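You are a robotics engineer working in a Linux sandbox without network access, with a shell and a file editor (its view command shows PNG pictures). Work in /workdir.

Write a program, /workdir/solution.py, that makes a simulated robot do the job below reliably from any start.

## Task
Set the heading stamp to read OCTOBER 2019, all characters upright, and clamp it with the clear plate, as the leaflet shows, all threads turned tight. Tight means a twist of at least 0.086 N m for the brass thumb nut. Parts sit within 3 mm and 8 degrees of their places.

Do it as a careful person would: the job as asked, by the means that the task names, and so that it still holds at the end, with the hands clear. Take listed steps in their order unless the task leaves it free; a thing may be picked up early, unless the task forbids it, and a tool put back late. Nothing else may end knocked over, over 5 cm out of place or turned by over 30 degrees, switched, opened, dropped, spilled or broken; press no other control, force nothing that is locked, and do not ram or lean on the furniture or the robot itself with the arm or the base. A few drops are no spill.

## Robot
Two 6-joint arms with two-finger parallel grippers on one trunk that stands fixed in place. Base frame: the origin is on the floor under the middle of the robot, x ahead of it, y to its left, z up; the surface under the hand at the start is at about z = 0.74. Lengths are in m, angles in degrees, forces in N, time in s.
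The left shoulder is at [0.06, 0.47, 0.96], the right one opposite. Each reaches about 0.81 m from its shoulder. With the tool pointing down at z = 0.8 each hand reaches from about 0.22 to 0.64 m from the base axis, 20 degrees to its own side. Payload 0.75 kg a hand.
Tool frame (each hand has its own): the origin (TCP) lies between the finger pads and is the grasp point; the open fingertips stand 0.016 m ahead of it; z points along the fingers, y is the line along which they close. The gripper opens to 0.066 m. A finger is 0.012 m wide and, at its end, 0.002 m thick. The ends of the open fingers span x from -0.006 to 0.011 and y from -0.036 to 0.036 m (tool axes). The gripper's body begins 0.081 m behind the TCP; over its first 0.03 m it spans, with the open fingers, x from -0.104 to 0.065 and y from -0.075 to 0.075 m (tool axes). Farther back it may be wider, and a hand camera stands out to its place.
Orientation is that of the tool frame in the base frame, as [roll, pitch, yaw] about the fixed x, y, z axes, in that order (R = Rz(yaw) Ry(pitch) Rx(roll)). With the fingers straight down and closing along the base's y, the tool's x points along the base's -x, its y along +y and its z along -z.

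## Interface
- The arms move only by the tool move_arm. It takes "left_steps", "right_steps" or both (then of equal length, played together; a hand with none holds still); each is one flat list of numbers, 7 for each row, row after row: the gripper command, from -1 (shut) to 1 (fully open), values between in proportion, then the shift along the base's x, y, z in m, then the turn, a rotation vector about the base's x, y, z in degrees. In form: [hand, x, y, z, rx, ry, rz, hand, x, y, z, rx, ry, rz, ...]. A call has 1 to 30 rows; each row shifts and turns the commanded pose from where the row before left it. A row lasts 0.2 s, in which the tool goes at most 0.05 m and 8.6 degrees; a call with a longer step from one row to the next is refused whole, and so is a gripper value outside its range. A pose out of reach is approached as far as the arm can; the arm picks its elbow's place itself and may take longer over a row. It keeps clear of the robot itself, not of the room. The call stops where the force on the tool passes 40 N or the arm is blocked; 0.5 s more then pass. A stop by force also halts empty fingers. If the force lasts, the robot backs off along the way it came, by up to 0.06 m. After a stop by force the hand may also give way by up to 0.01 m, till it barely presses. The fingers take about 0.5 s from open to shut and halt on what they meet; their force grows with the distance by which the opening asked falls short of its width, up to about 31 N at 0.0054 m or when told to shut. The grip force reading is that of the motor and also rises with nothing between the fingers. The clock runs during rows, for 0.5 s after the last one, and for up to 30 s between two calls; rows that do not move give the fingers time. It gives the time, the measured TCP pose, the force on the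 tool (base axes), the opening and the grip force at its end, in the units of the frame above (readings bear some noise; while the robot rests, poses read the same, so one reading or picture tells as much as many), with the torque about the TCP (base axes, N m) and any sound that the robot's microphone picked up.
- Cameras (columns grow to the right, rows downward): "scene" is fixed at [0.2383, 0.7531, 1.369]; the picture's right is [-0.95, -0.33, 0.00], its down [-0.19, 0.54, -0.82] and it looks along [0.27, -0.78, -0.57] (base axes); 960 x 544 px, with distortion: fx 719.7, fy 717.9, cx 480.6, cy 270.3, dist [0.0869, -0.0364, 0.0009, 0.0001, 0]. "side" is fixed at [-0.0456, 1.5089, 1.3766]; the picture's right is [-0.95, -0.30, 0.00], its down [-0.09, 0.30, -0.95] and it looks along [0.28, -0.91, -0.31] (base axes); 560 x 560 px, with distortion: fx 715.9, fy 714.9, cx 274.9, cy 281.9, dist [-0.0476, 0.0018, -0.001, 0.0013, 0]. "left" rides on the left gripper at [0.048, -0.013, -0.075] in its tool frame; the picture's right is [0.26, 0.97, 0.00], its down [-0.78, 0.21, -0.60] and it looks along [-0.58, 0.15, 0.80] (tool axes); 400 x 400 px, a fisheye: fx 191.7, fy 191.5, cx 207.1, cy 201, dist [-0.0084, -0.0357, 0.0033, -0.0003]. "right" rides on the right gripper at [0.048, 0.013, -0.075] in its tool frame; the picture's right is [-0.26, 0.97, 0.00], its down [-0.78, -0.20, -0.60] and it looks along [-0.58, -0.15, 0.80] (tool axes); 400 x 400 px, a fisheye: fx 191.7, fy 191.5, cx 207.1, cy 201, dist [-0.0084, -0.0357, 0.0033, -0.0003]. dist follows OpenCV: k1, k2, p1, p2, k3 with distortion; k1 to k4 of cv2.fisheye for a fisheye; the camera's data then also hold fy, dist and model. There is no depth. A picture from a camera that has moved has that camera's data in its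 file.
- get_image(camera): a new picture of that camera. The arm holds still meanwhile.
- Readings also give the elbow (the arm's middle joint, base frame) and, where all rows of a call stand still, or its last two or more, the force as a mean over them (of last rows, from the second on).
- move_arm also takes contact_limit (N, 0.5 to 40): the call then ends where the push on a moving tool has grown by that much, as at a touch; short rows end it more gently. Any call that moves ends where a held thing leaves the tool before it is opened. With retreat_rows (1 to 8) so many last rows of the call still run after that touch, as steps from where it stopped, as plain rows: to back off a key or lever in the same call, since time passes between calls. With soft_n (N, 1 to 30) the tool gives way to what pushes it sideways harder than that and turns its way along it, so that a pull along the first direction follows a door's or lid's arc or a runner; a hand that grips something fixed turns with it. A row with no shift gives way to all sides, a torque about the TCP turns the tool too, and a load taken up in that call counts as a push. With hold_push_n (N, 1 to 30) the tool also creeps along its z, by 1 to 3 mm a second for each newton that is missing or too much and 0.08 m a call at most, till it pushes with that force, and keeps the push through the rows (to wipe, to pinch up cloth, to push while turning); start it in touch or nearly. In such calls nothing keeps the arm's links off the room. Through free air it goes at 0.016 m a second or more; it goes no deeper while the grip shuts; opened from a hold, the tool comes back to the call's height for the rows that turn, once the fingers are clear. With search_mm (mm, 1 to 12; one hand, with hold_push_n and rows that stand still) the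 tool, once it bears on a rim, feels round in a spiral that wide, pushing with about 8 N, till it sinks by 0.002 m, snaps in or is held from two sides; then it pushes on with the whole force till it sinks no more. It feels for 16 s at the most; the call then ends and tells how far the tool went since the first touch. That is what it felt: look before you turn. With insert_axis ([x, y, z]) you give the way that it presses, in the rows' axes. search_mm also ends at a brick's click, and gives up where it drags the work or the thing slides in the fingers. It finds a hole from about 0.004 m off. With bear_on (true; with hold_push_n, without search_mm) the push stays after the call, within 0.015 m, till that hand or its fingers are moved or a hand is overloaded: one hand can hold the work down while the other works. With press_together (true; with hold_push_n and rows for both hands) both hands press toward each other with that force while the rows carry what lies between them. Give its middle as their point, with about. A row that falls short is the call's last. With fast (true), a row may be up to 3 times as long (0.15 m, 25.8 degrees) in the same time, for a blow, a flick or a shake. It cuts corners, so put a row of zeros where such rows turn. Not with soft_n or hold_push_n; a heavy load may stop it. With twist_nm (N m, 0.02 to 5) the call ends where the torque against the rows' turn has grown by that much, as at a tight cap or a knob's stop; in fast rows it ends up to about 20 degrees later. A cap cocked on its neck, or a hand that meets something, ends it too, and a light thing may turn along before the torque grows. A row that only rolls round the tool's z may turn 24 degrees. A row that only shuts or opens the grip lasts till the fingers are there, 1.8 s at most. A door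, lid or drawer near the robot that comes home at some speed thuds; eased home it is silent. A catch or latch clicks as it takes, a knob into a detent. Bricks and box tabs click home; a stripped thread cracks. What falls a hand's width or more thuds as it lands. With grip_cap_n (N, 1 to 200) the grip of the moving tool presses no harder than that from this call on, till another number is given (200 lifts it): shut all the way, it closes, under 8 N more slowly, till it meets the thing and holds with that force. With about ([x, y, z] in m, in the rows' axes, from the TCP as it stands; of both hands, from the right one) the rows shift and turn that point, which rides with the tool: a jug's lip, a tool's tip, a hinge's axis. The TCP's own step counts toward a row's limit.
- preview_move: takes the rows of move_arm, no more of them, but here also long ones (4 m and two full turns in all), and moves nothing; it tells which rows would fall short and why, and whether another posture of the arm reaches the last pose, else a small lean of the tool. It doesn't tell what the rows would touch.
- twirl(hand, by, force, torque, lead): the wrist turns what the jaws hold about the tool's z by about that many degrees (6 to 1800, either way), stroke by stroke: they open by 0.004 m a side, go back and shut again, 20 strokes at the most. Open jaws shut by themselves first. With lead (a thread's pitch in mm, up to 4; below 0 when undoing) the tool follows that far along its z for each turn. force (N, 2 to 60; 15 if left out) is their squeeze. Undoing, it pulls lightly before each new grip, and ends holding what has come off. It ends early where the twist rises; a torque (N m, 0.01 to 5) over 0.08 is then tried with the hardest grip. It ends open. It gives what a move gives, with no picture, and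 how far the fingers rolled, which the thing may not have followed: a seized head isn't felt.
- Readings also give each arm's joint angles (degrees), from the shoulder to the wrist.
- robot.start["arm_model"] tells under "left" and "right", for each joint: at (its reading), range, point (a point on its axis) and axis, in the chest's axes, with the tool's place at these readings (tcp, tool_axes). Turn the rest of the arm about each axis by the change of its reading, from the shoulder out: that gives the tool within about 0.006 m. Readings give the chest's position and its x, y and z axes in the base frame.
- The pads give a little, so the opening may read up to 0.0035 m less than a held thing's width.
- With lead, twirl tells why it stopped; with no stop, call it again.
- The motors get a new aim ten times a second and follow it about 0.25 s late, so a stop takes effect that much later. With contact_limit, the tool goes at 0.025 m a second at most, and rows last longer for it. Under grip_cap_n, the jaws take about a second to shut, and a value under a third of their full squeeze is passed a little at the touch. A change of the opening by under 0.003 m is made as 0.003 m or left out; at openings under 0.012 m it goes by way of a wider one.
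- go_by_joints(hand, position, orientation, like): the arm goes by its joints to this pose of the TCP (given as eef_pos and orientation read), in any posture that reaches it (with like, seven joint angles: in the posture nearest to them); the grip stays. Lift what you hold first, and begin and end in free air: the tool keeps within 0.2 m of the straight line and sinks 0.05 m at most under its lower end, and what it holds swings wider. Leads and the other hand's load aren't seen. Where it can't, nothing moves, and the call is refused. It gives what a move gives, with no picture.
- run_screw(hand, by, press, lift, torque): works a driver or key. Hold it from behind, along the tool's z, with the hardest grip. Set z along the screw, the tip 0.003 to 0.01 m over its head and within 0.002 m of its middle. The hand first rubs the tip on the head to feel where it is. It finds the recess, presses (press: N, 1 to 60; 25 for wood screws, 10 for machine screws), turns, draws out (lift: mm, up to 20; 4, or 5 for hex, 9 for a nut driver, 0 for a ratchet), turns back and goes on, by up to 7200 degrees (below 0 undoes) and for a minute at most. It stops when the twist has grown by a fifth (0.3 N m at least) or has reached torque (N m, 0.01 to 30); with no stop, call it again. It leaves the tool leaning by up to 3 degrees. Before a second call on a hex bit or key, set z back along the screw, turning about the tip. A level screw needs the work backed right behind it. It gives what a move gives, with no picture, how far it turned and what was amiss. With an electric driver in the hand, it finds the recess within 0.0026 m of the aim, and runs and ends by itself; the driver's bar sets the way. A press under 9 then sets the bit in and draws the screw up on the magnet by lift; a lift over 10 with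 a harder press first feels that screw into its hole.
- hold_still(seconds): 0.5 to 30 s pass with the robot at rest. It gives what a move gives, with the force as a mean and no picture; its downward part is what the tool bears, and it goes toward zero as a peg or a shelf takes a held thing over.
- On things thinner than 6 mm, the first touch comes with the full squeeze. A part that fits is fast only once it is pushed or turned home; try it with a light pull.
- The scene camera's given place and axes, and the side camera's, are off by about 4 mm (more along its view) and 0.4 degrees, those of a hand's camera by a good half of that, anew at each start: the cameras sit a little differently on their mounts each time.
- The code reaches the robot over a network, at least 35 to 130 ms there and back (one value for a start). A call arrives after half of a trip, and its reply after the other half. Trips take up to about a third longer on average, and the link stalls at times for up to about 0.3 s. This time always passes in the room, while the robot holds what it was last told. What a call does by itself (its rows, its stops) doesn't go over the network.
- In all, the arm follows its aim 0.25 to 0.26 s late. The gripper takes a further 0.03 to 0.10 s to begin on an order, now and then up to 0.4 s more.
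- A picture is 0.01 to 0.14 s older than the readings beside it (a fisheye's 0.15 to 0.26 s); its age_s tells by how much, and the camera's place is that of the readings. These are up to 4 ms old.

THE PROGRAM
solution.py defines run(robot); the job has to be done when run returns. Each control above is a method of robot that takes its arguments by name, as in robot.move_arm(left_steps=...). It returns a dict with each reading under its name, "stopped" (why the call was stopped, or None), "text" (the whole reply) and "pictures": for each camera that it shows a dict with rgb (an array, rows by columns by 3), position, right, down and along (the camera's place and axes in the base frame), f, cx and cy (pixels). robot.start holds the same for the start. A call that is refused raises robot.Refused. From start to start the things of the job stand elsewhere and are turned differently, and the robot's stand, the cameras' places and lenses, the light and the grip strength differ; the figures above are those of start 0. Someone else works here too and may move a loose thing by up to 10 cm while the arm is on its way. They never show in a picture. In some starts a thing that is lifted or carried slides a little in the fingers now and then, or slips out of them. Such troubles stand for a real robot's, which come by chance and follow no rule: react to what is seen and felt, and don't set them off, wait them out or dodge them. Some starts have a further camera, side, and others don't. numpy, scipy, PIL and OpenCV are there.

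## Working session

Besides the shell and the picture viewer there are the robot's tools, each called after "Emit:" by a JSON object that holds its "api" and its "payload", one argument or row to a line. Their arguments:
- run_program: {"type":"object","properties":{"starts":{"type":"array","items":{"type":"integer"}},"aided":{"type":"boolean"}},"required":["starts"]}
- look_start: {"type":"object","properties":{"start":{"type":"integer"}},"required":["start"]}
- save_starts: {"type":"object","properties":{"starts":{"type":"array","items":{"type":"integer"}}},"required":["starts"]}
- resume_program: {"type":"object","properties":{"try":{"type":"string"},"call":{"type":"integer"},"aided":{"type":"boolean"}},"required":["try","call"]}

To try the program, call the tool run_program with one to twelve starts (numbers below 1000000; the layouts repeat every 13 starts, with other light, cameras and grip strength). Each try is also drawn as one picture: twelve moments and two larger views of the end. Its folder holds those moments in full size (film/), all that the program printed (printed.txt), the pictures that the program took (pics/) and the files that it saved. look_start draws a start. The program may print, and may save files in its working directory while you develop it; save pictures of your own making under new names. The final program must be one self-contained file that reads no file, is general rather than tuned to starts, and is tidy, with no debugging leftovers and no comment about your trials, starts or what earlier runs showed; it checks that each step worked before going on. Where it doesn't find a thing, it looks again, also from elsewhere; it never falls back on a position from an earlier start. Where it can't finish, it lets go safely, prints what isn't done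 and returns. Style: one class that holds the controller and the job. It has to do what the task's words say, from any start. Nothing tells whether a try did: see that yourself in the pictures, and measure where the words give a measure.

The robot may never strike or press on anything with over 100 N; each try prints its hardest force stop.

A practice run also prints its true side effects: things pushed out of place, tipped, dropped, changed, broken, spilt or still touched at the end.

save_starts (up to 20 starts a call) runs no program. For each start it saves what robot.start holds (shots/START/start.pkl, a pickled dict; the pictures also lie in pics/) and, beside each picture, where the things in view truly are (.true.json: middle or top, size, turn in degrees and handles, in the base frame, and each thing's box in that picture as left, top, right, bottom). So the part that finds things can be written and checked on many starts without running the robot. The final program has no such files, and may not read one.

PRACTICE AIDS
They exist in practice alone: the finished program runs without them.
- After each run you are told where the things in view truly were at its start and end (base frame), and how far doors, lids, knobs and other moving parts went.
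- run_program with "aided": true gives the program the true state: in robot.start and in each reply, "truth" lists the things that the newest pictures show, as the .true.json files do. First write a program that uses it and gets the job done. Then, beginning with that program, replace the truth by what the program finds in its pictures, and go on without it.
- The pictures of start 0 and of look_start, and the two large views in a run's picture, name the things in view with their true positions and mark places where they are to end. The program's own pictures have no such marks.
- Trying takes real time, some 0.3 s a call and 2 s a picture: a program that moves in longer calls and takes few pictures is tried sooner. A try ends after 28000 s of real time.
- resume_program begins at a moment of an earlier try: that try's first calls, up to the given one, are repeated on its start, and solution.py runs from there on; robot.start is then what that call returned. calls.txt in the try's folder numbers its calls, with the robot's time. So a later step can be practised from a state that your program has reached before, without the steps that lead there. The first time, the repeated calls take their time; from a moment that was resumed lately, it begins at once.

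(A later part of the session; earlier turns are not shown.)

```bash
cd /workdir && ls src && wc -l src/* && cat src/p_job*
```

```text
a_base.py
b_sight.py
c_find.py
d_calibrate.py
dev_collect.py
e_hand.py
m_motion.py
n_world.py
o_skills.py
p_job.py
x_drop.py
x_glide.py
x_lift.py
x_map.py
x_more.py
x_nut.py
x_nut2.py
x_nuts.py
x_pegs.py
x_plate.py
x_rain.py
x_roll.py
x_see.py
x_text.py
x_torque.py
x_watch.py
z_dev.py
   175 src/a_base.py
   250 src/b_sight.py
   383 src/c_find.py
    72 src/d_calibrate.py
    43 src/dev_collect.py
    85 src/e_hand.py
   223 src/m_motion.py
   302 src/n_world.py
   315 src/o_skills.py
   298 src/p_job.py
    21 src/x_drop.py
    28 src/x_glide.py
    13 src/x_lift.py
    28 src/x_map.py
    19 src/x_more.py
    17 src/x_nut.py
    15 src/x_nut2.py
     5 src/x_nuts.py
     5 src/x_pegs.py
    42 src/x_plate.py
    59 src/x_rain.py
    16 src/x_roll.py
     7 src/x_see.py
    12 src/x_text.py
    28 src/x_torque.py
    12 src/x_watch.py
    54 src/z_dev.py
  2527 total

    # ------------------------------------------------------------ the plate

    def pick(self, kind, left, near):
        """The next part of a kind, once all that are left to be mounted have been found."""
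        if len(self.loose(kind)) < left:
            self.look_for(kind, lambda: len(self.loose(kind)) >= left)
        return min(self.loose(kind), key=lambda thing: (not thing.astray, norm(thing.pose[:2, 3] - near[:2])))

    def plate_pose(self, height=LEDGE + PEG_HEIGHT, turn=0.0):
        return self.frame.pose @ pose([0, 0, height + KNOB_HEIGHT], about(2, turn))

    def sight(self, shot, kind, place, within):
        """Where a picture shows the plate's knob or a nut near this place, or None."""
        fit = fit_round(shot.view, self.camera(shot), kind, place)
        print("   sits", kind, np.round((inverse(place) @ fit.pose)[:2, 3] * 1e3, 1), round(fit.score, 2), round(fit.shown, 2))  #DBG
        good = fit.score > (0.45 if kind == "nut" else 0.2) and norm(fit.pose[:2, 3] - place[:2, 3]) < within
        return fit.pose if good else None

    def set_plate(self):
        plate = self.pick("plate", 1, self.frame.pose[:3, 3])
        arm = self.fetch(plate, [self.plate_pose(turn=turn) for turn in (0, np.pi)])
        if arm is None:
            return
        turn = min((0, np.pi), key=lambda turn: self.strain(arm, self.plate_pose(turn=turn) @ arm.grip))

        def holes():
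            place = inverse(self.frame.pose) @ self.tool(arm) @ inverse(arm.grip)
            return apply(place, [(x, 0, -KNOB_HEIGHT) for x in (-STUD_X, STUD_X)])

        for twist in deg([0, 0.8, -0.8]):
            def goal(height):
                return self.plate_pose(height, turn + twist) @ arm.grip

            self.hover_over_frame(arm, lambda: goal(STUD_HEIGHT + 0.01))
            self.glide(arm, goal(STUD_HEIGHT + 0.006), goal(STUD_HEIGHT - 0.009), back=raised)
            print("   plate peck", round(np.degrees(lean_of(self.tool(arm)))), np.round(holes() * 1e3, 1).tolist(), self.reply[arm.name + "_wrist_force"])  #DBG
            if holes()[:, 2].max() > STUD_HEIGHT - 0.0055:
                self.feel_down(arm, 5, 2.5)
                print("   plate search", np.round(holes() * 1e3, 1).tolist(), (self.reply["stopped"] or "")[30:])  #DBG
            else:
                self.move(arm, raised(self.tool(arm), -0.008), stride=0.004)
                print("   plate seat", np.round(holes() * 1e3, 1).tolist())  #DBG
            if holes()[:, 2].max() < STUD_HEIGHT - 0.008:
                self.release(arm, self.plate_pose(turn=turn))
                return self.check_plate(arm, plate)
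        raise Setback("the plate won't go onto the studs")

    def check_plate(self, arm, plate):
        """Makes sure that the plate's knob is over the frame's middle, if need be from several sides."""
        for turns in (None, ANY_SIDE, (1.6, 2.6), (-1.6, -2.6)):
            shot = self.shoot_at(arm, plate.pose[:3, 3], 0.14, turns) if turns else self.shoot(arm)
            if shot and (self.check_frame(shot) or not turns) and self.sight(shot, "plate", plate.pose, 0.003) is not None:
                return self.mounted.append(plate)
        self.forget(plate)
        self.lost_at = plate.pose[:3, 3]
        raise Setback("the plate isn't on the studs")

    # ------------------------------------------------------------ bringing the frame within reach

    def stud(self, k, frame=None):
        return (self.frame.pose if frame is None else frame) @ pose([STUD_X * (2 * k - 1), 0, STUD_HEIGHT])

    def stretch(self, frame, studs=(0, 1)):
        """How far the farthest of these studs is from its nearest shoulder."""
        shoulders = np.array([arm.shoulder + arm.model[6:9] for arm in self.arms])
        return max(norm((self.stud(k, frame)[:3, 3] - shoulders)[:, :2]).min() for k in studs)

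    def dragged(self, k, heading, studs, reach, but):
        """The frame's poses as stud k is drawn along a heading till the studs are in reach; None if it meets something."""
        poses, lever = [self.frame.pose], STUD_X * (2 * k - 1)
        least = min(0.012, self.clearance(poses, FRAME_BODY, but) - 0.001)
        while self.stretch(poses[-1], studs) > reach:
            step = 0.004 * about(2, heading - yaw_of(poses[-1]))[:, 0]
            turn = step[1] * lever / (lever ** 2 + 0.055 ** 2)
            poses.append(poses[-1] @ pose(step - [0, turn * lever, 0], about(2, turn)))
            if len(poses) > 40 or self.clearance(poses[-1:], FRAME_BODY, but) < least:
                return None
        return poses

    def handle(self, k):
        """Where a stud or the nut on it is gripped, and its width there."""
        nut = self.nut_on(k)
        return (raised(nut.pose, -0.005)[:3, 3], 2 * NUT_RADIUS) if nut else (raised(self.stud(k), -0.001)[:3, 3], 0.006)

    def slide_frame(self):
        """Draws the frame along the table by a stud, since a nut can only be turned from straight above."""
        ways, riders = [], self.riders()
        parts = [part for part in self.loose_parts() if part not in riders]
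        far = max((0, 1), key=lambda k: self.stretch(self.frame.pose, [k]))
        aims = [(k, (0, 1), EASY_REACH - 0.012, 0) for k in (0, 1)]
        aims.append((far, [far], self.stretch(self.frame.pose) - 0.045, 1))
        for (k, studs, reach, more_pulls), heading in itertools.product(aims, deg(np.arange(90, 271, 15))):
            poses, (start, width) = self.dragged(k, heading, studs, reach, riders + parts + [self.frame]), self.handle(k)
            if poses is None:
                continue
            gaps = [[distance_to(part, apply(place, FRAME_BODY)).min() for place in poses] for part in parts]
            struck = [part for part, gap in zip(parts, gaps) if min(gap) < min(0.012, gap[0] - 0.001)]
            hand, ends = hand_points(width + 0.012), (start, apply(poses[-1] @ inverse(poses[0]), start))
            for arm, lean in itertools.product(self.arms, deg(np.arange(0, 36, 5))):
                tools = [grip_at(end, bearing(start - arm.shoulder), lean) for end in ends]
                cost = max(self.strain(arm, tool) for tool in tools) + 0.05 * len(poses) + more_pulls + 2 * len(struck)
                if cost < np.inf and self.clearance(tools, hand, [self.frame] + self.mounted) > 0.001:
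                    ways.append((cost, struck, arm, k, poses, tools))
        if not ways:
            raise Setback("there is no room to draw the frame nearer")
        _, struck, arm, k, poses, tools = min(ways, key=lambda way: way[0])
        if struck:
            self.move_aside(struck, *poses)
        else:
            self.draw_frame(arm, k, poses, tools)

    def draw_frame(self, arm, k, poses, tools):
        grip, shift, width = inverse(self.frame.pose) @ tools[0], (tools[1] - tools[0])[:3, 3], self.handle(k)[1]
        arm.opening = width + 0.016
        self.hover_over_frame(arm, lambda: drawn_back(self.frame.pose @ grip, 0.03))
        self.descend(arm, self.frame.pose @ grip)
        self.set_opening(arm, 0.0)
        start = self.tool(arm)
        print("   slide", arm.name, k, np.round(shift, 3), round(np.degrees(lean_of(start))), arm.width, round(self.stretch(self.frame.pose), 3))  #DBG
        if abs(arm.width - width + 0.001) < 0.003:
            with contextlib.suppress(Setback):
                self.move(arm, shifted(start, shift + 0.004 * unit(shift)), stride=0.004)
            print("   slid", np.round((self.tool(arm) - start)[:3, 3], 3), self.reply[arm.name + "_wrist_force"], arm.width, self.reply["stopped"])  #DBG
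            share = np.clip((self.tool(arm) - start)[:3, 3] @ shift / (shift @ shift), 0, 1)
            self.put_frame(poses[round(share * (len(poses) - 1))])
        with contextlib.suppress(Setback):
            self.let_go(arm, width + 0.018)
        self.view_frame(arm)

    # ------------------------------------------------------------ the nuts

    def nut_on(self, k):
        return next((nut for nut in self.mounted if nut.kind == "nut" and nut.stud == k), None)

    def nut_pose(self, k, depth):
        """Where a nut is when its foot lies so deep under the top of a stud."""
        return raised(self.stud(k), NUT_HEIGHT - depth)

    def wound_back(self, arm, place, grip):
        """The tool's pose for holding a nut at a place, with the wrist wound back for a stroke."""
        return place @ pose([0, 0, 0], about(2, self.joints_for(arm, place @ grip)[5] + STROKE / 2)) @ grip

    def stroke(self, arm, tool, angle, twist):
        """Turns the hand from a pose about the nut in its fingers; tells whether the nut's twist has stopped it."""
        turns = np.linspace(0, angle, int(abs(angle) / deg(8)) + 2)[1:]
        path = [self.joints_for(arm, tool @ pose(PAD, about(2, turn)) @ pose(-PAD)) for turn in turns]
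        with contextlib.suppress(Setback):
            self.follow(arm, path, twist_nm=twist)
        return "torque" in (self.reply["stopped"] or "")

    def start_nut(self, k):
        """Sets a nut on a stud and gives it its first turn.

        A nut that misses shifts in the fingers; it is taken anew, and aimed against the way it has slid.
        """
        nut = self.pick("nut", sum(not self.nut_on(j) for j in (0, 1)), self.stud(k)[:3, 3])
        arm = self.fetch(nut, [self.nut_pose(k, 0) @ pose([0, 0, 0], about(2, turn)) for turn in deg(np.arange(0, 360, 60))])
        if arm is None:
            return
        slides = self.nut_slides[k]
        aim = -0.0012 * unit(slides[-1]) if slides else np.zeros(3)

        def goal(depth):
            return self.wound_back(arm, self.nut_pose(k, depth) @ pose(aim), arm.grip)

        self.hover_over_frame(arm, lambda: goal(-0.01))
        self.glide(arm, goal(-0.006), goal(LEAD_IN + 0.001), back=raised)
        print("   nut peck", np.round(apply(inverse(self.stud(k)) @ self.tool(arm) @ inverse(arm.grip), -NUT_HEIGHT * UP) * 1e3, 1), self.reply[arm.name + "_wrist_force"])  #DBG
        self.stroke(arm, goal(LEAD_IN), STROKE, TIGHT)
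        foot = apply(inverse(self.stud(k)) @ self.tool(arm) @ inverse(arm.grip), -NUT_HEIGHT * UP)
        print("   nut roll", np.round(foot * 1e3, 1), self.reply[arm.name + "_wrist_force"], self.reply["stopped"])  #DBG
        turned, sunk = arm.q[5] + STROKE / 2, foot[2] < 0.0004 * len(slides) - 0.002 and norm(foot[:2]) < 0.006
        if arm.width > 0.004 and (self.reply["stopped"] or not sunk):
            slides.append((foot - aim) * [1, 1, 0])
            self.stroke(arm, self.tool(arm), -turned - deg(10), TIGHT)
            raise Setback("the nut won't go onto its stud")
        nut.stud, nut.turned, nut.seated, nut.stops, arm.held = k, turned, False, 0, None
        nut.pose = self.nut_pose(k, LEAD_IN)
        self.things.append(nut)
        self.mounted.append(nut)
        self.let_go(arm, 0.032)

    def grip_nut(self, arm, nut):
        """Finds a nut on its stud and grips it with the wrist wound back."""
        depth, grip = min(LEAD_IN + THREAD * nut.turned / (2 * np.pi), SEAT), final_grips("nut")[0]
        for _ in range(2):
            nut.pose, arm.opening = self.nut_pose(nut.stud, depth), 0.032
            self.hover(arm, raised(self.wound_back(arm, nut.pose, grip), 0.025), raised)
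            seen = self.sight(self.shoot(arm), "nut", nut.pose, 0.006)
            if seen is not None:
                self.put_frame(shifted(self.frame.pose, (seen - nut.pose)[:3, 3]))
                self.descend(arm, self.wound_back(arm, seen, grip))
                self.set_opening(arm, 0.0)
                if 0.015 < arm.width < 0.021:
                    return
                self.let_go(arm, 0.032)
                raise Setback("the fingers have missed the nut")
            self.view_frame(arm)
            if not self.frame_in_reach():
                raise Setback("the frame has moved out of reach")
        self.mounted.remove(nut)
        self.forget(nut)
        self.lost_at = nut.pose[:3, 3]
        raise Setback("the nut isn't on its stud")

    def turn_nut(self, nut, angle, twist):
        """One stroke on a nut on its stud; tells whether it has ended at that twist."""
        arm = self.nearest_arm(nut.pose[:3, 3])
        self.grip_nut(arm, nut)
        start = arm.q[5]
        stopped = self.stroke(arm, self.tool(arm), angle, twist)
        nut.turned += arm.q[5] - start
        print("   stroke", nut.stud, twist, round(np.degrees(nut.turned)), round(np.degrees(arm.q[5] - start)), stopped, arm.width, np.round((apply(self.tool(arm), PAD) - nut.pose[:3, 3]) * 1e3, 1), [t["yaw"] for t in self.reply.get("truth", []) if "nut" in t["name"]], self.reply.get("sound") or "")  #DBG
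        self.let_go(arm, 0.032)
        return stopped

    def run_down(self, nut, most=np.inf):
        nut.seated = self.turn_nut(nut, min(STROKE, most - nut.turned), SEATED) and nut.turned > RUN_DOWN - 3 * np.pi

    def tighten(self, nut):
        """Counts a stop at the full twist; a second one has to come at once.

        Strokes are short here: fingers that slip on a tight nut roll off it and drag the frame.
        """
        before = nut.turned
        if self.turn_nut(nut, SHORT_STROKE, TIGHT) and (not nut.stops or nut.turned - before < deg(22)):
            nut.stops += 1

    # ------------------------------------------------------------ the job

    def pocket_done(self, k):
        return any(self.pocket_of(peg) == k and self.is_set(peg) for peg in self.things)

    def frame_in_reach(self):
        return self.stretch(self.frame.pose) < EASY_REACH + 0.005 * (len(self.mounted) > 1)

    def steps(self):
        """The job in its order: each step's name, whether it is done, what brings it on, and how often that is tried."""
        partial = functools.partial
        yield "looking over the table", self.things, self.survey, 3
        yield "finding the frame", self.frame, self.look_for_frame, 2
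        if not self.mounted:
            name = "drawing the empty frame nearer"
            put_off = self.tries[name] > 6 or any(map(self.is_set, self.things))
            yield name, self.frame_in_reach() or put_off, self.slide_frame, 7
            for k, glyph in enumerate(WORDS):
                yield f"setting peg {k + 1}, {glyph}", self.pocket_done(k), partial(self.set_peg, k), 18
            yield "reading the words", self.proofread, self.read_words, 4
            yield "laying the plate on", False, self.set_plate, 12
        yield "drawing the frame nearer", self.frame_in_reach(), self.slide_frame, 9
        for k in (0, 1):
            yield f"starting nut {k + 1}", self.nut_on(k), partial(self.start_nut, k), 14
            nut = self.nut_on(k)
            down = nut.seated or nut.turned > RUN_DOWN - deg(20)
            yield f"running nut {k + 1} down", down, partial(self.run_down, nut, RUN_DOWN), 18
        nuts = [self.nut_on(k) for k in (1, 0)]
        for nut in nuts:
            yield f"seating nut {nut.stud + 1}", nut.seated, partial(self.run_down, nut), 7
        for stops, nut in itertools.product((1, 2), nuts):
            name = f"tightening nut {nut.stud + 1}"
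            yield name, nut.stops >= stops or self.tries[name] >= 5 * stops, partial(self.tighten, nut), 10
        yield "feeling the full twist on both nuts", all(nut.stops for nut in nuts), None, 0

    def attempt(self, action):
        """Runs an action with empty hands; a setback only ends it."""
        try:
            for arm in self.arms:
                if arm.held:
                    self.empty_hand(arm)
            action()
        except (Setback, self.robot.Refused, ValueError, cv2.error) as setback:
            if isinstance(setback, (ValueError, cv2.error)): print(traceback.format_exc())  #DBG
            print("Setback:", setback)

    def withdraw(self):
        for arm in self.arms:
            arm.opening = FULL_OPENING
            self.park(arm)

    def run(self):
        while step := next((step for step in self.steps() if not step[1]), None):
            name, _, action, most = step
            if not self.tries[name]:
                self.missing = None
            self.tries[name] += 1
            if self.tries[name] > most:
                break
            if self.tries[name] == 1: print(name, self.reply["time_s"])  #DBG
            self.attempt(action)
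        for _ in range(3):
            if not all(arm.parked for arm in self.arms):
                self.attempt(self.withdraw)
        print(f"Not done: {step[0]}, and what follows it." if step else "Done.")


def run(robot):
    StampSetter(robot).run()
```

```bash
cd /workdir && cat src/a_base.py src/m_motion.py
```

```text
"""Sets the heading stamp to OCTOBER 2019 and clamps it with the clear plate."""
import collections
import contextlib
import functools
import itertools
from types import SimpleNamespace

import cv2
import numpy as np
from scipy import ndimage
from scipy.spatial.transform import Rotation

deg = np.radians
UP = np.array([0.0, 0.0, 1.0])
HANDS = ("left", "right")

# The arms (m, rad).
UPPER_ARM = np.array([0.05955, 0.0, 0.3])
FOREARM, WRIST_TO_TCP = 0.3, 0.1997
FLANGE = np.array([[0.0, 0, 1], [0, 1, 0], [-1, 0, 0]])
JOINT_LOW = deg([-100, -100, -85, -100, 12, -170])
JOINT_HIGH = deg([100, 69.3, 85, 100, 120, 170])
WRIST_REACH = 0.592  # farther out, the elbow's friction reads as a large force
SLIDING_LEAD = deg([0.03, 0.68, 0.42, 0.12, 0.15, 0.10])  # how far a joint trails its aim
STICKING_LEAD = deg([0.45, 1.25, 0.95, 0.60, 0.70, 0.55])
USUAL_SAG, MOST_SAG = deg([0, -1.1, -0.5, 0, 0.1, 0]), deg([3, 4, 7, 3, 5, 3])  # aim less reading, at rest
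FULL_OPENING = 0.066
TIP_X, TIP_Z = 0.0037, 0.016  # the middle of a finger's end in the tool's axes
TABLE = 0.74
NEAR_EDGE = 0.195  # nothing is set down nearer to the robot


# ---------------------------------------------------------------- geometry

def spin(vector):
    return Rotation.from_rotvec(vector).as_matrix()


def spin_of(matrix):
    return Rotation.from_matrix(matrix).as_rotvec()


def about(axis, angle):
    """Rotation about the x (0), y (1) or z (2) axis."""
    i, j = (axis + 1) % 3, (axis + 2) % 3
    matrix = np.eye(3)
    matrix[i, i] = matrix[j, j] = np.cos(angle)
    matrix[j, i] = np.sin(angle)
    matrix[i, j] = -matrix[j, i]
    return matrix


def pose(position, rotation=None):
    matrix = np.eye(4)
    matrix[:3, 3] = position
    if rotation is not None:
        matrix[:3, :3] = rotation
    return matrix


def nudge(six):
    """The pose of a shift and a rotation vector."""
    return pose(six[:3], spin(six[3:]))


def standing(xy, yaw=0.0, z=TABLE):
    return pose([xy[0], xy[1], z], about(2, yaw))


def inverse(matrix):
    return pose(-matrix[:3, :3].T @ matrix[:3, 3], matrix[:3, :3].T)


def apply(matrix, points):
    return np.asarray(points, float) @ matrix[:3, :3].T + matrix[:3, 3]


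def shifted(matrix, shift):
    return pose(matrix[:3, 3] + shift, matrix[:3, :3])


def yaw_of(matrix):
    return np.arctan2(matrix[1, 0] - matrix[0, 1], matrix[0, 0] + matrix[1, 1])


def wrap(angle, period=2 * np.pi):
    return (angle + period / 2) % period - period / 2


def bearing(vector):
    return np.arctan2(vector[1], vector[0])


def norm(vector):
    return np.linalg.norm(vector, axis=-1)


def unit(vector):
    return vector / (norm(vector)[..., None] + 1e-12)


def pointing(heading, lean=0.0):
    """Fingers down, leaning toward the heading; the hand camera is on the side away from it."""
    return about(2, heading) @ about(1, -lean) @ np.diag([-1.0, 1, -1])


def forward(shoulder, q):
    """The tool's pose at these joint angles."""
    upper = about(2, q[0]) @ about(1, q[1])
    fore = upper @ about(1, q[2])
    hand = fore @ about(0, q[3]) @ about(1, q[4]) @ about(0, q[5])
    tcp = shoulder + upper @ UPPER_ARM + fore[:, 0] * FOREARM + hand[:, 0] * WRIST_TO_TCP
    return pose(tcp, hand @ FLANGE)


def backward(shoulder, tool):
    """The joint angles for a tool pose (elbow up), and the wrist's distance from the shoulder."""
    wrist = tool[:3, 3] - tool[:3, 2] * WRIST_TO_TCP - shoulder
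    out, distance, upper = np.hypot(*wrist[:2]), norm(wrist), norm(UPPER_ARM)
    cosine = (upper ** 2 + distance ** 2 - FOREARM ** 2) / (2 * upper * distance)
    rise = np.arctan2(wrist[2], out) + np.arccos(np.clip(cosine, -1, 1))
    fall = np.arctan2(upper * np.sin(rise) - wrist[2], out - upper * np.cos(rise))
    q0, q1 = bearing(wrist), np.arctan2(UPPER_ARM[2], UPPER_ARM[0]) - rise
    m = (about(2, q0) @ about(1, fall)).T @ tool[:3, :3] @ FLANGE.T
    q = [q0, q1, fall - q1, np.arctan2(m[1, 0], -m[2, 0]), np.arccos(np.clip(m[0, 0], -1, 1)),
         np.arctan2(m[0, 1], m[0, 2])]
    return np.array(q), distance


# ---------------------------------------------------------------- cameras

def make_view(picture):
    axes = np.array([picture["right"], picture["down"], picture["along"]], float).T
    return SimpleNamespace(
        rgb=np.asarray(picture["rgb"], np.float32)[..., :3],
        pose=pose(picture["position"], Rotation.from_matrix(axes).as_matrix()),
        focal=np.array([picture["f"], picture.get("fy", picture["f"])]),
        centre=np.array([picture["cx"], picture["cy"]]),
        dist=np.r_[picture.get("dist", []), np.zeros(5)][:5],
        fisheye=picture.get("model") == "fisheye",
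        clear=np.ones(np.shape(picture["rgb"])[:2], np.uint8))


def project(view, points):
    """The pixels at which points, given in the camera's axes, show."""
    x, y, z = np.moveaxis(np.asarray(points), -1, 0)
    k = view.dist
    if view.fisheye:
        radius = np.hypot(x, y) + 1e-12
        angle = np.minimum(np.arctan2(radius, z), 1.5)
        a2 = angle * angle
        scale = angle * (1 + a2 * (k[0] + a2 * (k[1] + a2 * (k[2] + a2 * k[3])))) / radius
        x, y = x * scale, y * scale
    else:
        x, y = x / np.maximum(z, 1e-3), y / np.maximum(z, 1e-3)
        r2 = np.minimum(x * x + y * y, 1.6)
        scale = 1 + r2 * (k[0] + r2 * (k[1] + r2 * k[4]))
        x, y = (x * scale + 2 * k[2] * x * y + k[3] * (r2 + 2 * x * x),
                y * scale + 2 * k[3] * x * y + k[2] * (r2 + 2 * y * y))
    return np.stack([x, y], -1) * view.focal + view.centre


def on_level(camera, directions, z):
    """Where rays from a camera meet the level z."""
    directions = directions @ camera[:3, :3].T
    return camera[:3, 3] + directions * ((z - camera[2, 3]) / np.minimum(directions[..., 2], -1e-3))[..., None]


def sample(image, pixels, mode=cv2.INTER_LINEAR):
    """Image values at a list or a grid of pixels."""
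    grid = np.asarray(pixels, np.float32)
    if grid.ndim == 2:
        return cv2.remap(image, grid[None], None, mode)[0]
    return cv2.remap(image, grid, None, mode)



# ---------------------------------------------------------------- the robot at work

WORDS = "OCTOBER2019"
SAFE_LEVEL = TABLE + STUD_HEIGHT + 0.012
RUN_UP = deg([0.8, 2, -1.5, -2, -2, 2])  # joint travel before an exact move
STILL = np.zeros(6)
ANY_SIDE = (0, 0.9, -0.9, 2.5, -2.5)  # turns of the wrist for a look
EASY_REACH = 0.582  # from a shoulder, with the fingers straight down
STROKE, SHORT_STROKE, THREAD, LEAD_IN = deg(300), deg(45), 0.001, 0.003
SEATED, TIGHT = 0.06, 0.095  # twists at which a stroke ends
SEAT = STUD_HEIGHT - LEDGE - PEG_HEIGHT - SHEET  # how deep a nut goes onto its stud
RUN_DOWN = 2 * np.pi * ((SEAT - LEAD_IN) / THREAD - 0.3)  # both nuts go this far first, lest one lever the plate up


class Setback(Exception):
    """A step has not worked."""


class StampSetter:
    """Drives the two arms and does the job."""

    def __init__(self, robot):
        self.robot, self.reply = robot, None
        self.stand = make_thing("stand", np.eye(4), [((-0.3, -0.7, 0), (0.165, 0.7, 0.84))])
        self.things, self.frame, self.old_tracks, self.sweeps = [], None, [], 0
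        self.mounted, self.proofread, self.tries = [], False, collections.Counter()
        self.nut_slides = [[], []]  # for each stud, which way nuts have slid off it
        self.missing, self.lost_at = None, None  # the kind of part that is being sought, and where it was last
        self.arms = [SimpleNamespace(
            name=hand, shoulder=robot.start["arm_model"][hand]["point"][1] + np.round(robot.start["chest position"], 3),
            model=np.zeros(len(MODEL_SPREAD)), fingers=None, opening=FULL_OPENING,
            held=None, grip=None, parked=False, in_step=False) for hand in HANDS]
        self.take_readings(robot.start)
        for arm in self.arms:
            arm.command, arm.sag = arm.q, USUAL_SAG

    # ------------------------------------------------------------ moving

    def take_readings(self, reply):
        for arm in self.arms:
            axes = Rotation.from_euler("xyz", reply[arm.name + "_orientation"], degrees=True).as_matrix()
            arm.q = backward(arm.shoulder, pose(reply[arm.name + "_eef_pos"], axes))[0]
            arm.width = reply[arm.name + "_gripper_width"]
        self.reply = reply
        return reply

    @staticmethod
    def tool(arm):
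        return tool_at(arm, arm.q)

    @staticmethod
    def joints_for(arm, tool):
        return backward(arm.shoulder + arm.model[6:9], tool)[0] - arm.model[:6]

    @staticmethod
    def reaches(arm, tool, spare=0.0):
        q, distance = backward(arm.shoulder + arm.model[6:9], tool)
        return distance < WRIST_REACH - spare and np.all((JOINT_LOW < q - arm.model[:6]) & (q - arm.model[:6] < JOINT_HIGH))

    def clearance(self, tools, points, but=()):
        """How near points that ride on the tool come to the things around; below zero if they meet the table."""
        points = np.vstack([apply(tool, points) for tool in tools])
        if points[:, 2].min() < TABLE:
            return points[:, 2].min() - TABLE
        low = points[points[:, 2] < SAFE_LEVEL + 0.02]
        gaps = [0.03]
        for thing in self.things + [self.stand]:
            near = points if thing.kind in ("leaflet", "stand") else low[norm(low[:, :2] - thing.pose[:2, 3]) < 0.15]
            if len(near) and thing not in but:
                gaps.append(distance_to(thing, near).min())
        return min(gaps)

    @staticmethod
    def load_points(arm):
        """The hand and what it holds, in the tool's axes."""
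        if arm.held is None:
            return hand_points(arm.opening)
        held = np.vstack([box_points(box, 0.02) for box in arm.held.boxes])
        return np.vstack([hand_points(arm.width), apply(inverse(arm.grip), held)])

    @staticmethod
    def grip_command(arm):
        return float(np.clip(2 * arm.opening / FULL_OPENING - 1, -1, 1))

    def send(self, arm, rows, **options):
        """Runs rows on one arm; tells whether they were stopped, which leaves its command unknown."""
        steps = [float(value) for row in rows for value in (self.grip_command(arm), *row)]
        arm.parked = False
        if self.take_readings(self.robot.move_arm(**{arm.name + "_steps": steps}, **options))["stopped"]:
            arm.command, arm.in_step = arm.q, False
        return bool(self.reply["stopped"])

    def get_in_step(self, arm):
        """Tells the arm a whole pose, so that the command which the rows add to is known exactly."""
        arm.sag = np.clip(arm.sag, USUAL_SAG - deg(0.5), USUAL_SAG + deg(0.5))
        tool = forward(arm.shoulder, arm.q + arm.sag)
        try:
            self.take_readings(self.robot.go_by_joints(
                hand=arm.name, position=tool[:3, 3].tolist(), like=list(self.reply[arm.name + "_joint angles"]),
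                orientation=Rotation.from_matrix(tool[:3, :3]).as_euler("xyz", degrees=True).tolist()))
        except self.robot.Refused:
            print("   no sync")  #DBG
            return
        arm.command, arm.in_step = backward(arm.shoulder, tool)[0], not self.reply["stopped"]

    @staticmethod
    def rows_to(arm, command):
        before, after = forward(arm.shoulder, arm.command), forward(arm.shoulder, command)
        shift, turn = after[:3, 3] - before[:3, 3], spin_of(after[:3, :3] @ before[:3, :3].T)
        count = int(max(norm(shift) / 0.045, norm(turn) / deg(8.4))) + 1
        arm.command = command
        return [np.r_[shift, np.degrees(turn)] / count] * count

    def follow(self, arm, path, rest=0, free=False, **options):
        """Runs through joint readings; each joint is aimed ahead by its sag and by what its friction swallows.

        After a move through free air, the friction's share is known and gives the sag anew;
        an unusual sag means that the arm's own command has drifted from the one noted here.
        """
        anchor, lead = arm.q, np.clip(arm.command - arm.sag - arm.q, -STICKING_LEAD, STICKING_LEAD)
        run, rows = np.zeros(6), []
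        for q in path:
            step = q - anchor
            moves, sign = np.abs(step) > deg(0.07), np.sign(step)
            lead = np.where(moves, sign * np.clip(sign * lead, SLIDING_LEAD, STICKING_LEAD), lead)
            run = np.where(moves, np.where(run * step > 0, run, 0) + step, run)
            anchor = np.where(moves, q, anchor)
            rows += self.rows_to(arm, q + lead + arm.sag)
        rows += [STILL] * rest
        for first in range(0, len(rows), 30):
            if self.send(arm, rows[first:first + 30], **options):
                raise Setback(f"the {arm.name} arm has stopped: {self.reply['stopped']}")
        if free:
            lead = np.where(np.abs(run) > 0.7 * np.abs(RUN_UP), np.sign(run) * SLIDING_LEAD, lead)
            arm.sag = np.clip(arm.command - arm.q - lead, -MOST_SAG, MOST_SAG)
            arm.in_step &= np.abs(arm.sag - USUAL_SAG).max() < deg(1.3)

    def line(self, arm, q_from, goal, stride):
        """Joint readings along a straight line; the wrist turns the way its joints allow."""
        q_to, start = self.joints_for(arm, goal), tool_at(arm, q_from)
        turn = max(np.abs(q_to - q_from)[3:].max(), norm(spin_of(goal[:3, :3] @ start[:3, :3].T)))
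        count = int(max(norm(goal[:3, 3] - start[:3, 3]) / stride, turn / deg(7.5))) + 1
        path = []
        for share in np.arange(1, count + 1) / count:
            q = q_from + share * (q_to - q_from)
            tool = pose(start[:3, 3] + share * (goal[:3, 3] - start[:3, 3]), tool_at(arm, q)[:3, :3])
            straight = self.joints_for(arm, tool)
            path.append(straight if self.reaches(arm, tool, -0.003) and abs(straight[5] - q[5]) < 1 else q)
        return path

    def path_through(self, arm, goals, stride=0.04, start=None):
        path = [arm.q if start is None else start]
        for goal in goals:
            path += self.line(arm, path[-1], goal, stride)
        return path[1:]

    def move(self, arm, *goals, stride=0.04, **options):
        self.follow(arm, self.path_through(arm, goals, stride), **options)

    def above(self, arm, tool, level, points):
        """A pose within reach over the tool's in which no point of the hand lies under the level."""
        tool = shifted(tool, UP * max(0, level - apply(tool, points)[:, 2].min()))
        while not self.reaches(arm, tool, -0.003) and norm(tool[:2, 3] - arm.shoulder[:2]) > 0.5:
            tool = shifted(tool, 0.002 * unit((arm.shoulder - tool[:3, 3]) * [1, 1, 0]))
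        return tool

    def travel(self, arm, goal, rest=0):
        """Up, across on a way that is clear, and down; the other arm makes room first."""
        for other in self.arms:
            if other is not arm and not other.parked:
                self.park(other)
        self.cross(arm, goal, rest)

    def cross(self, arm, goal, rest=0):
        points, routes = self.load_points(arm), []
        level = SAFE_LEVEL + (0.03 if arm.held and arm.held.astray else 0)  # a stray may hang askew
        if not arm.in_step:
            self.move(arm, self.above(arm, self.tool(arm), level, points), stride=0.02)
            self.get_in_step(arm)
        for inward, rise in itertools.product((0, 0.07, 0.15), (0, 0.04, 0.1)):
            ends = [self.above(arm, tool, level + rise, points) for tool in (self.tool(arm), goal)]
            pulled = [shifted(end, inward * unit((arm.shoulder - end[:3, 3]) * [1, 1, 0])) for end in ends if inward]
            lift = self.path_through(arm, ends[:1], 0.02)
            across = self.path_through(arm, pulled + ends[1:], start=lift[-1])
            tools = [tool_at(arm, q) for q in across]
            lowest = min(apply(tool, points)[:, 2].min() for tool in tools) - level + 0.018
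            routes.append((min(self.clearance(tools[:-1] or tools, points), lowest), lift + across))
            if routes[-1][0] > 0.01:
                break
        path = max(routes, key=lambda route: route[0])[1]
        down = self.path_through(arm, [goal], 0.02, path[-1])
        self.follow(arm, path + path[-1:] * (len(down) > 1) + down, rest, free=True)

    def park(self, arm):
        self.cross(arm, pose([0.33, 0.95 * arm.shoulder[1], 0.98], pointing(0)))
        arm.parked = True

    def glide(self, arm, gate, *goals, rest=1, back=drawn_back):
        """Comes in to the gate, and without a halt on to the goals.

        Joints at rest break loose in jumps, so all of them take a run-up.
        A glide to the gate alone makes the next one exact.
        """
        q = self.joints_for(arm, gate)
        run = q - self.joints_for(arm, back(gate, 0.025))
        run = np.where(np.abs(run) > deg(0.2), np.sign(run), np.sign(RUN_UP)) * np.maximum(np.abs(run), np.abs(RUN_UP))
        path = [q - run * share for share in (1, 1, 0.8, 0.6, 0.4, 0.2, 0)]
        self.follow(arm, path + self.path_through(arm, goals, 0.005, q), rest, free=not goals)

    def hover(self, arm, tool, back=drawn_back):
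        self.travel(arm, back(tool, 0.02))
        self.glide(arm, tool, rest=3, back=back)

    def feel_down(self, arm, force, width):
        """Lets the held thing feel round for its hole and pushes it in."""
        self.send(arm, [STILL] * 3, hold_push_n=force, search_mm=width, insert_axis=[0, 0, -1])
        arm.command, arm.in_step = arm.q, False

    def set_opening(self, arm, opening):
        arm.opening = opening
        self.send(arm, [STILL])
```

```bash
cd /workdir && cat src/n_world.py
```

```text
    # ------------------------------------------------------------ looking

    def look_pose(self, arm, target, distance, turns):
        """A tool pose from which the hand camera looks down on the target, clear of the fingers."""
        options, points = [], self.load_points(arm)
        for lean, turn in itertools.product(deg(np.arange(0, 56, 5)), turns):
            axes = pointing(bearing(target - arm.shoulder), lean) @ about(2, turn)
            sight = axes @ unit(np.array([-0.18, 0, 1]))
            tool = pose(target - sight * distance - axes @ CAMERA_AT, axes)
            if self.reaches(arm, tool):
                options.append((np.arccos(-sight[2]) + 0.1 * abs(turn), tool))
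        for _, tool in sorted(options, key=lambda option: option[0]):
            if self.clearance([tool], points) > 0.012:
                return tool
        return None

    def nearest_arm(self, point):
        return min(self.arms, key=lambda arm: norm(arm.shoulder[:2] - point[:2]))

    def shoot(self, arm):
        view = make_view(self.robot.get_image(camera=arm.name)["pictures"][arm.name])
        if arm.fingers:
            hide_hand(view, mount_of(arm), arm.width)
        if arm.held:
            hide(view, apply(inverse(arm.grip @ mount_of(arm)), corners_of(arm.held.boxes[0] + [[-0.0025], [0.0025]])), 1)
        return SimpleNamespace(arm=arm, q=arm.q, view=view)

    def shoot_from(self, arm, tool):
        arm.opening = FULL_OPENING if arm.held is None else 0.0
        self.travel(arm, tool, rest=3)
        return self.shoot(arm)

    def shoot_at(self, arm, point, distance, turns):
        for farther in (0, 0.03, 0.06):
            tool = self.look_pose(arm, point, distance + farther, turns)
            if tool is not None:
                return self.shoot_from(arm, tool)
        return None

    @staticmethod
    def camera(shot):
        return tool_at(shot.arm, shot.q) @ mount_of(shot.arm)

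    def sweep(self):
        """Takes pictures of the whole table, each time from other places."""
        offset, self.sweeps = (0, 0.05, -0.05)[self.sweeps % 3], self.sweeps + 1
        for arm, ys in zip(self.arms, ((0.33, 0.18, 0.03), (-0.47, -0.32, -0.17, -0.02))):
            for row, y in enumerate(ys):
                for k, x in enumerate((0.3, 0.42, 0.54, 0.65)[::1 - 2 * (row % 2)]):
                    target = np.array([x - offset / 2, y + offset, TABLE + 0.03])
                    tool = self.look_pose(arm, target, 0.19, [0.45 * ((row + k) % 3 - 1)])
                    if tool is not None:
                        yield self.shoot_from(arm, tool)

    def fit_fingers(self, shots):
        """Finds where each camera sits on its hand from the open fingers, which stay put in all its pictures."""
        for arm in self.arms:
            own = [shot for shot in shots if shot.arm is arm]
            view = SimpleNamespace(**vars(own[0].view))
            view.rgb = np.float32(np.percentile([shot.view.rgb for shot in own], 70, axis=0))
            told = inverse(view.pose) @ forward(arm.shoulder, own[0].q)
            arm.fingers = fit_outline(view, told, finger_marks(), dark_edge, [0.004] * 6, (9, 5, 3, 2))
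            for shot in own:
                hide_hand(shot.view, mount_of(arm), FULL_OPENING)

    def survey(self):
        """Finds all things and, from the labels, how the arms differ from their readings."""
        shots = list(self.sweep())
        self.fit_fingers(shots)
        labels = [(shot, readings) for shot in shots for readings in find_labels(shot.view, self.camera(shot))]
        labels.sort(key=lambda label: norm(label[1][0].pose[:3, 3]))
        for shot, readings in labels:
            self.note_label(shot, readings, 0.04)
        self.recalibrate(0.003)
        self.things = find_furniture([(shot.view, self.camera(shot)) for shot in shots])
        for shot, readings in labels:
            self.note_label(shot, readings)
        self.recalibrate()
        self.frame_by_edges(shots, anywhere=True)
        for shot in shots:
            self.note_loose(shot)

    def recalibrate(self, level_spread=0.0003):
        pegs = [peg for peg in self.things if peg.sightings and self.pocket_of(peg) is None]
        tracks = self.old_tracks + [(peg.pose[2, 3], peg.sightings) for peg in pegs]
        if tracks:
            places = calibrate(self.arms, [track for _, track in tracks], [level for level, _ in tracks], level_spread)
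            for peg, place in zip(pegs, places[len(self.old_tracks):]):
                peg.pose[:2, 3] = place[:2, 3]

    def loose(self, kind):
        return [thing for thing in self.things if thing.kind == kind and thing not in self.mounted]

    def forget(self, thing):
        """Takes a thing out of the picture of the table; what was seen of it still serves the calibration."""
        if len(thing.sightings) > 1 and self.pocket_of(thing) is None:
            self.old_tracks.append((thing.pose[2, 3], thing.sightings))
        thing.sightings = []
        self.things = [other for other in self.things if other is not thing]

    def note_label(self, shot, readings, same_glyph_within=0.012):
        camera, label = self.camera(shot), readings[0]
        seen, distance = camera @ label.pose, norm(label.pose[:3, 3])
        racked = any(distance_to(rack, [*seen[:2, 3], TABLE + 0.01]) < 0 for rack in self.things if rack.kind == "rack")
        framed = self.frame is not None and distance_to(self.frame, [*seen[:2, 3], TABLE + 0.01]) < 0
        level = TABLE + PEG_HEIGHT + RACK_FLOOR * racked + LEDGE * framed + SHEET * self.fallen_on_plate("peg", seen[:3, 3])
        if (racked or framed) and distance < 0.16 and seen[2, 3] > ON_TOP - 0.004:
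            level = ON_TOP
        place = standing(on_level(camera, label.pose[:3, 3], level), yaw_of(seen), level)
        near = [(gap, peg) for peg in self.things if peg.glyph and (gap := norm(peg.pose[:2, 3] - place[:2, 3]))
                < (same_glyph_within if peg.glyph == label.glyph else 0.012)]
        gap, peg = min(near, key=lambda item: item[0]) if near else (0, None)
        if peg is None:
            peg = make_thing("peg", place, votes={})
        elif distance < 0.16 and same_glyph_within < 0.02 and (
                gap > 0.004 or abs(wrap(yaw_of(place) - yaw_of(peg.pose), np.pi / 2)) > deg(8)):
            self.forget(peg)
            peg = make_thing("peg", place, votes={})
        if peg not in self.things:
            self.things.append(peg)
        peg.sightings = peg.sightings + [(shot.arm, shot.q, label.pose)]
        self.vote(peg, camera, readings, place if distance < max(0.16, peg.distance) else peg.pose)
        peg.distance, peg.shot = min(distance, peg.distance), shot

    @staticmethod
    def vote(peg, camera, readings, place):
        """Adds a picture's say on a peg's glyph and on which way is up; votes count quarter turns from its pose."""
        def quarters(yaw):
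            return round((yaw - yaw_of(peg.pose)) / (np.pi / 2)) % 4

        weight = (0.15 / norm(readings[0].pose[:3, 3])) ** 5 * max(0.04, readings[0].score - 0.8) ** 2
        scores = {(reading.glyph, quarters(yaw_of(camera @ reading.pose))): (reading.score + reading.whole) / 2
                  for reading in readings[::-1]}
        for key, score in scores.items():
            peg.votes[key] = peg.votes.get(key, 0) + weight * max(0, score - max(scores.values()) + 0.1)
        peg.glyph, turn = max(peg.votes, key=peg.votes.get)
        peg.votes = {(glyph, (quarter - turn) % 4): vote for (glyph, quarter), vote in peg.votes.items()}
        peg.pose = place @ pose([0, 0, 0], about(2, (turn - quarters(yaw_of(place))) * np.pi / 2))

    def loose_in(self, shot):
        """The parts that a picture shows, but for standing pegs; strays count while a part is missing."""
        camera = self.camera(shot)
        fixed = [thing for thing in self.things if thing.glyph or thing.kind not in FACES or thing in self.mounted]
        parts = find_loose(shot.view, camera, fixed)
        if self.missing:
            known = [thing for thing in self.things if thing in fixed or thing.kind != self.missing]
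            view = without(shot.view, camera, [thing for thing in self.mounted if thing.kind == "nut"])
            parts += [stray for stray in find_astray(view, camera, known, self.missing) if not any(
                tilt_of(part.pose) == tilt_of(stray.pose) and distance_to(part, middle_of(stray)) < 0.005 for part in parts)]
        for part in parts:
            sight = camera[:3, 3] - middle_of(part)
            if middle_of(part)[2] < TABLE + 0.012 and self.fallen_on_plate(part.kind, middle_of(part)):
                part.pose = shifted(part.pose, sight * SHEET / sight[2])
        return parts

    def fallen_on_plate(self, kind, point):
        """Whether a missing part that shows at this point rests on the sheet of the loose plate."""
        return kind == self.missing != "plate" and any(
            distance_to(plate, [*point[:2], TABLE + SHEET / 2]) < 0 for plate in self.loose("plate"))

    def note_loose(self, shot):
        for found in self.loose_in(shot):
            found.distance, found.shot = norm(found.pose[:3, 3] - self.camera(shot)[:3, 3]) + 0.1 * (not found.sure), shot
            same = [thing for thing in self.loose(found.kind) if not thing.glyph
                    and norm((middle_of(thing) - middle_of(found))[:2]) < (0.05 if found.kind == "plate" else 0.016)]
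            if not same:
                self.things.append(found)
            elif found.distance < max(0.18, same[0].distance):
                if found.astray and tilt_of(found.pose) == tilt_of(same[0].pose):
                    found.pose = lined_up(found, same[0].pose)
                vars(same[0]).update(vars(found))
            else:
                same[0].shot = shot
            if self.missing: print("   loose", found.kind, found.astray, found.sure, tilt_of(found.pose), np.round(middle_of(found), 3), round(np.degrees(bearing(found.pose[:3, 2]))), round(found.distance, 2), bool(same))  #DBG

    def note(self, shot):
        """Brings what is known of the table up to date with a picture."""
        labels = find_labels(shot.view, self.camera(shot))
        self.frame_by_labels(shot, labels)
        for readings in labels:
            self.note_label(shot, readings)
        self.note_loose(shot)
        return shot

    def look(self, arm):
        return self.note(self.shoot(arm))

    def look_at(self, arm, point, distance=0.14, turns=ANY_SIDE):
        shot = self.shoot_at(arm, point, distance, turns)
        return shot and self.note(shot)

    def confirm(self, thing):
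        """Takes a close look at a thing, if need be from several sides; forgets it if it is not there."""
        point = middle_of(thing) if tilt_of(thing.pose) else thing.pose[:3, 3]
        for turns in (ANY_SIDE, (1.6, 2.6), (-1.6, -2.6)):
            shot = self.look_at(self.nearest_arm(point), point, turns=turns)
            if thing not in self.things:
                return False
            if shot and thing.shot is shot and thing.sure:
                return True
        self.forget(thing)
        self.lost_at = point
        return False

    # ------------------------------------------------------------ the frame

    def pocket_pose(self, k):
        return self.frame.pose @ pose(POCKETS[k] + (PEG_HEIGHT + LEDGE) * UP)

    def pocket_of(self, thing):
        if self.frame is None or not thing.glyph or thing.pose[2, 3] > ON_TOP - 0.004:
            return None
        gaps = norm((apply(self.frame.pose, POCKETS) - thing.pose[:3, 3])[:, :2])
        return int(np.argmin(gaps)) if gaps.min() < 0.007 else None

    def is_set(self, peg):
        k = self.pocket_of(peg)
        return k is not None and peg.glyph == WORDS[k] and abs(wrap(yaw_of(peg.pose) - yaw_of(self.frame.pose))) < deg(10)

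    def riders(self):
        """The things that move along with the frame."""
        return [thing for thing in self.things if thing is not self.frame and thing.kind in ("peg", "plate", "nut")
                and np.all(np.abs(apply(inverse(self.frame.pose), thing.pose[:3, 3])[:2]) < [0.098, 0.033])]

    def put_frame(self, place):
        if self.frame is None:
            self.frame = make_thing("frame", place)
            self.things.append(self.frame)
        print("   frame", np.round((inverse(self.frame.pose) @ place)[:2, 3] * 1e3, 1), round(np.degrees(wrap(yaw_of(place) - yaw_of(self.frame.pose))), 2))  #DBG
        for thing in self.riders():
            thing.pose = place @ inverse(self.frame.pose) @ thing.pose
        self.frame.pose = place

    def frame_by_labels(self, shot, labels):
        """Corrects the frame's pose from the pegs set in it; tells whether enough of them show."""
        camera, filled = self.camera(shot), [self.pocket_of(peg) for peg in self.things if self.is_set(peg)]
        pairs = [(POCKETS[k], on_level(camera, label.pose[:3, 3], TABLE + LEDGE + PEG_HEIGHT), yaw_of(camera @ label.pose))
                 for label, *_ in labels for k in filled if WORDS[k] == label.glyph]
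        agreeing = [[(pocket, seen) for pocket, seen, _ in pairs
                     if norm(about(2, yaw) @ (pocket - start) - (seen - at)) < 0.005] for start, at, yaw in pairs]
        if max(map(len, agreeing), default=0) < 3:
            return False
        pockets, seen = np.array(max(agreeing, key=len)).transpose(1, 0, 2)
        spokes = [(points - points.mean(0))[:, :2] @ [1, 1j] for points in (pockets @ self.frame.pose[:3, :3].T, seen)]
        turn = np.vdot(*spokes)
        yaw = yaw_of(self.frame.pose) + np.angle(turn + 0.004 * (abs(np.angle(turn)) < deg(1.2)))
        self.put_frame(standing(seen.mean(0) - about(2, yaw) @ pockets.mean(0), yaw))
        return True

    def frame_by_edges(self, shots, anywhere=False):
        """Takes the frame's pose from the best fit of its edges; it takes a better fit to believe that it has moved."""
        fits = []
        for shot in shots:
            camera = self.camera(shot)
            guesses = ([self.frame.pose] if self.frame else []) + (frame_guesses(shot.view, camera) if anywhere else [])
            if guesses:
                fit = best_frame_fit(without(shot.view, camera, [peg for peg in self.things if peg.glyph]), camera, guesses)
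                stayed = self.frame and norm(apply(fit.pose, POCKETS) - apply(self.frame.pose, POCKETS)).max() < 0.006
                if (fit.hits > 40 and fit.score > 0.45) if stayed else (fit.hits > 130 and fit.score > 0.64):
                    fits.append(fit)
        if fits:
            self.put_frame(max(fits, key=merit).pose)
        return bool(fits)

    def check_frame(self, shot, anywhere=False):
        """Corrects the frame's pose from a picture; tells whether it shows there."""
        by_labels = self.frame_by_labels(shot, find_labels(shot.view, self.camera(shot)))
        if by_labels and self.mounted:
            return True
        return self.frame_by_edges([shot], anywhere and not by_labels) or by_labels

    def view_frame(self, arm):
        """Looks at the whole frame from above, if need be all over the table; gives the picture."""
        for distance, turns in ((0.17, (0, 0.9, -0.9)), (0.24, (1.6, -1.6)), (0.3, (0, 0.9, -0.9))):
            shot = self.shoot_at(arm, raised(self.frame.pose, 0.03)[:3, 3], distance, turns)
            if shot and self.check_frame(shot, anywhere=True):
                return shot
        return self.look_for_frame()

    def look_for_frame(self):
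        for shot in self.sweep():
            if self.check_frame(shot, anywhere=True):
                return shot
        raise Setback("the frame can't be found")

    def hover_over_frame(self, arm, goal):
        """Hovers at goal(), which goes with the frame, and makes sure of the frame from there; gives the picture."""
        for _ in range(4):
            tool = goal()
            if not self.reaches(arm, tool, -0.003):
                raise Setback("the frame has moved out of reach")
            self.hover(arm, tool, raised)
            shot = self.shoot(arm)
            if not self.check_frame(shot):
                self.view_frame(arm)
                if norm(goal() - tool).max() < 0.02:
                    self.hover(arm, goal(), raised)
                    return self.shoot(arm)
            elif norm(goal()[:3, 3] - tool[:3, 3]) < 0.005:
                return shot
        raise Setback("the frame doesn't stay put")
```

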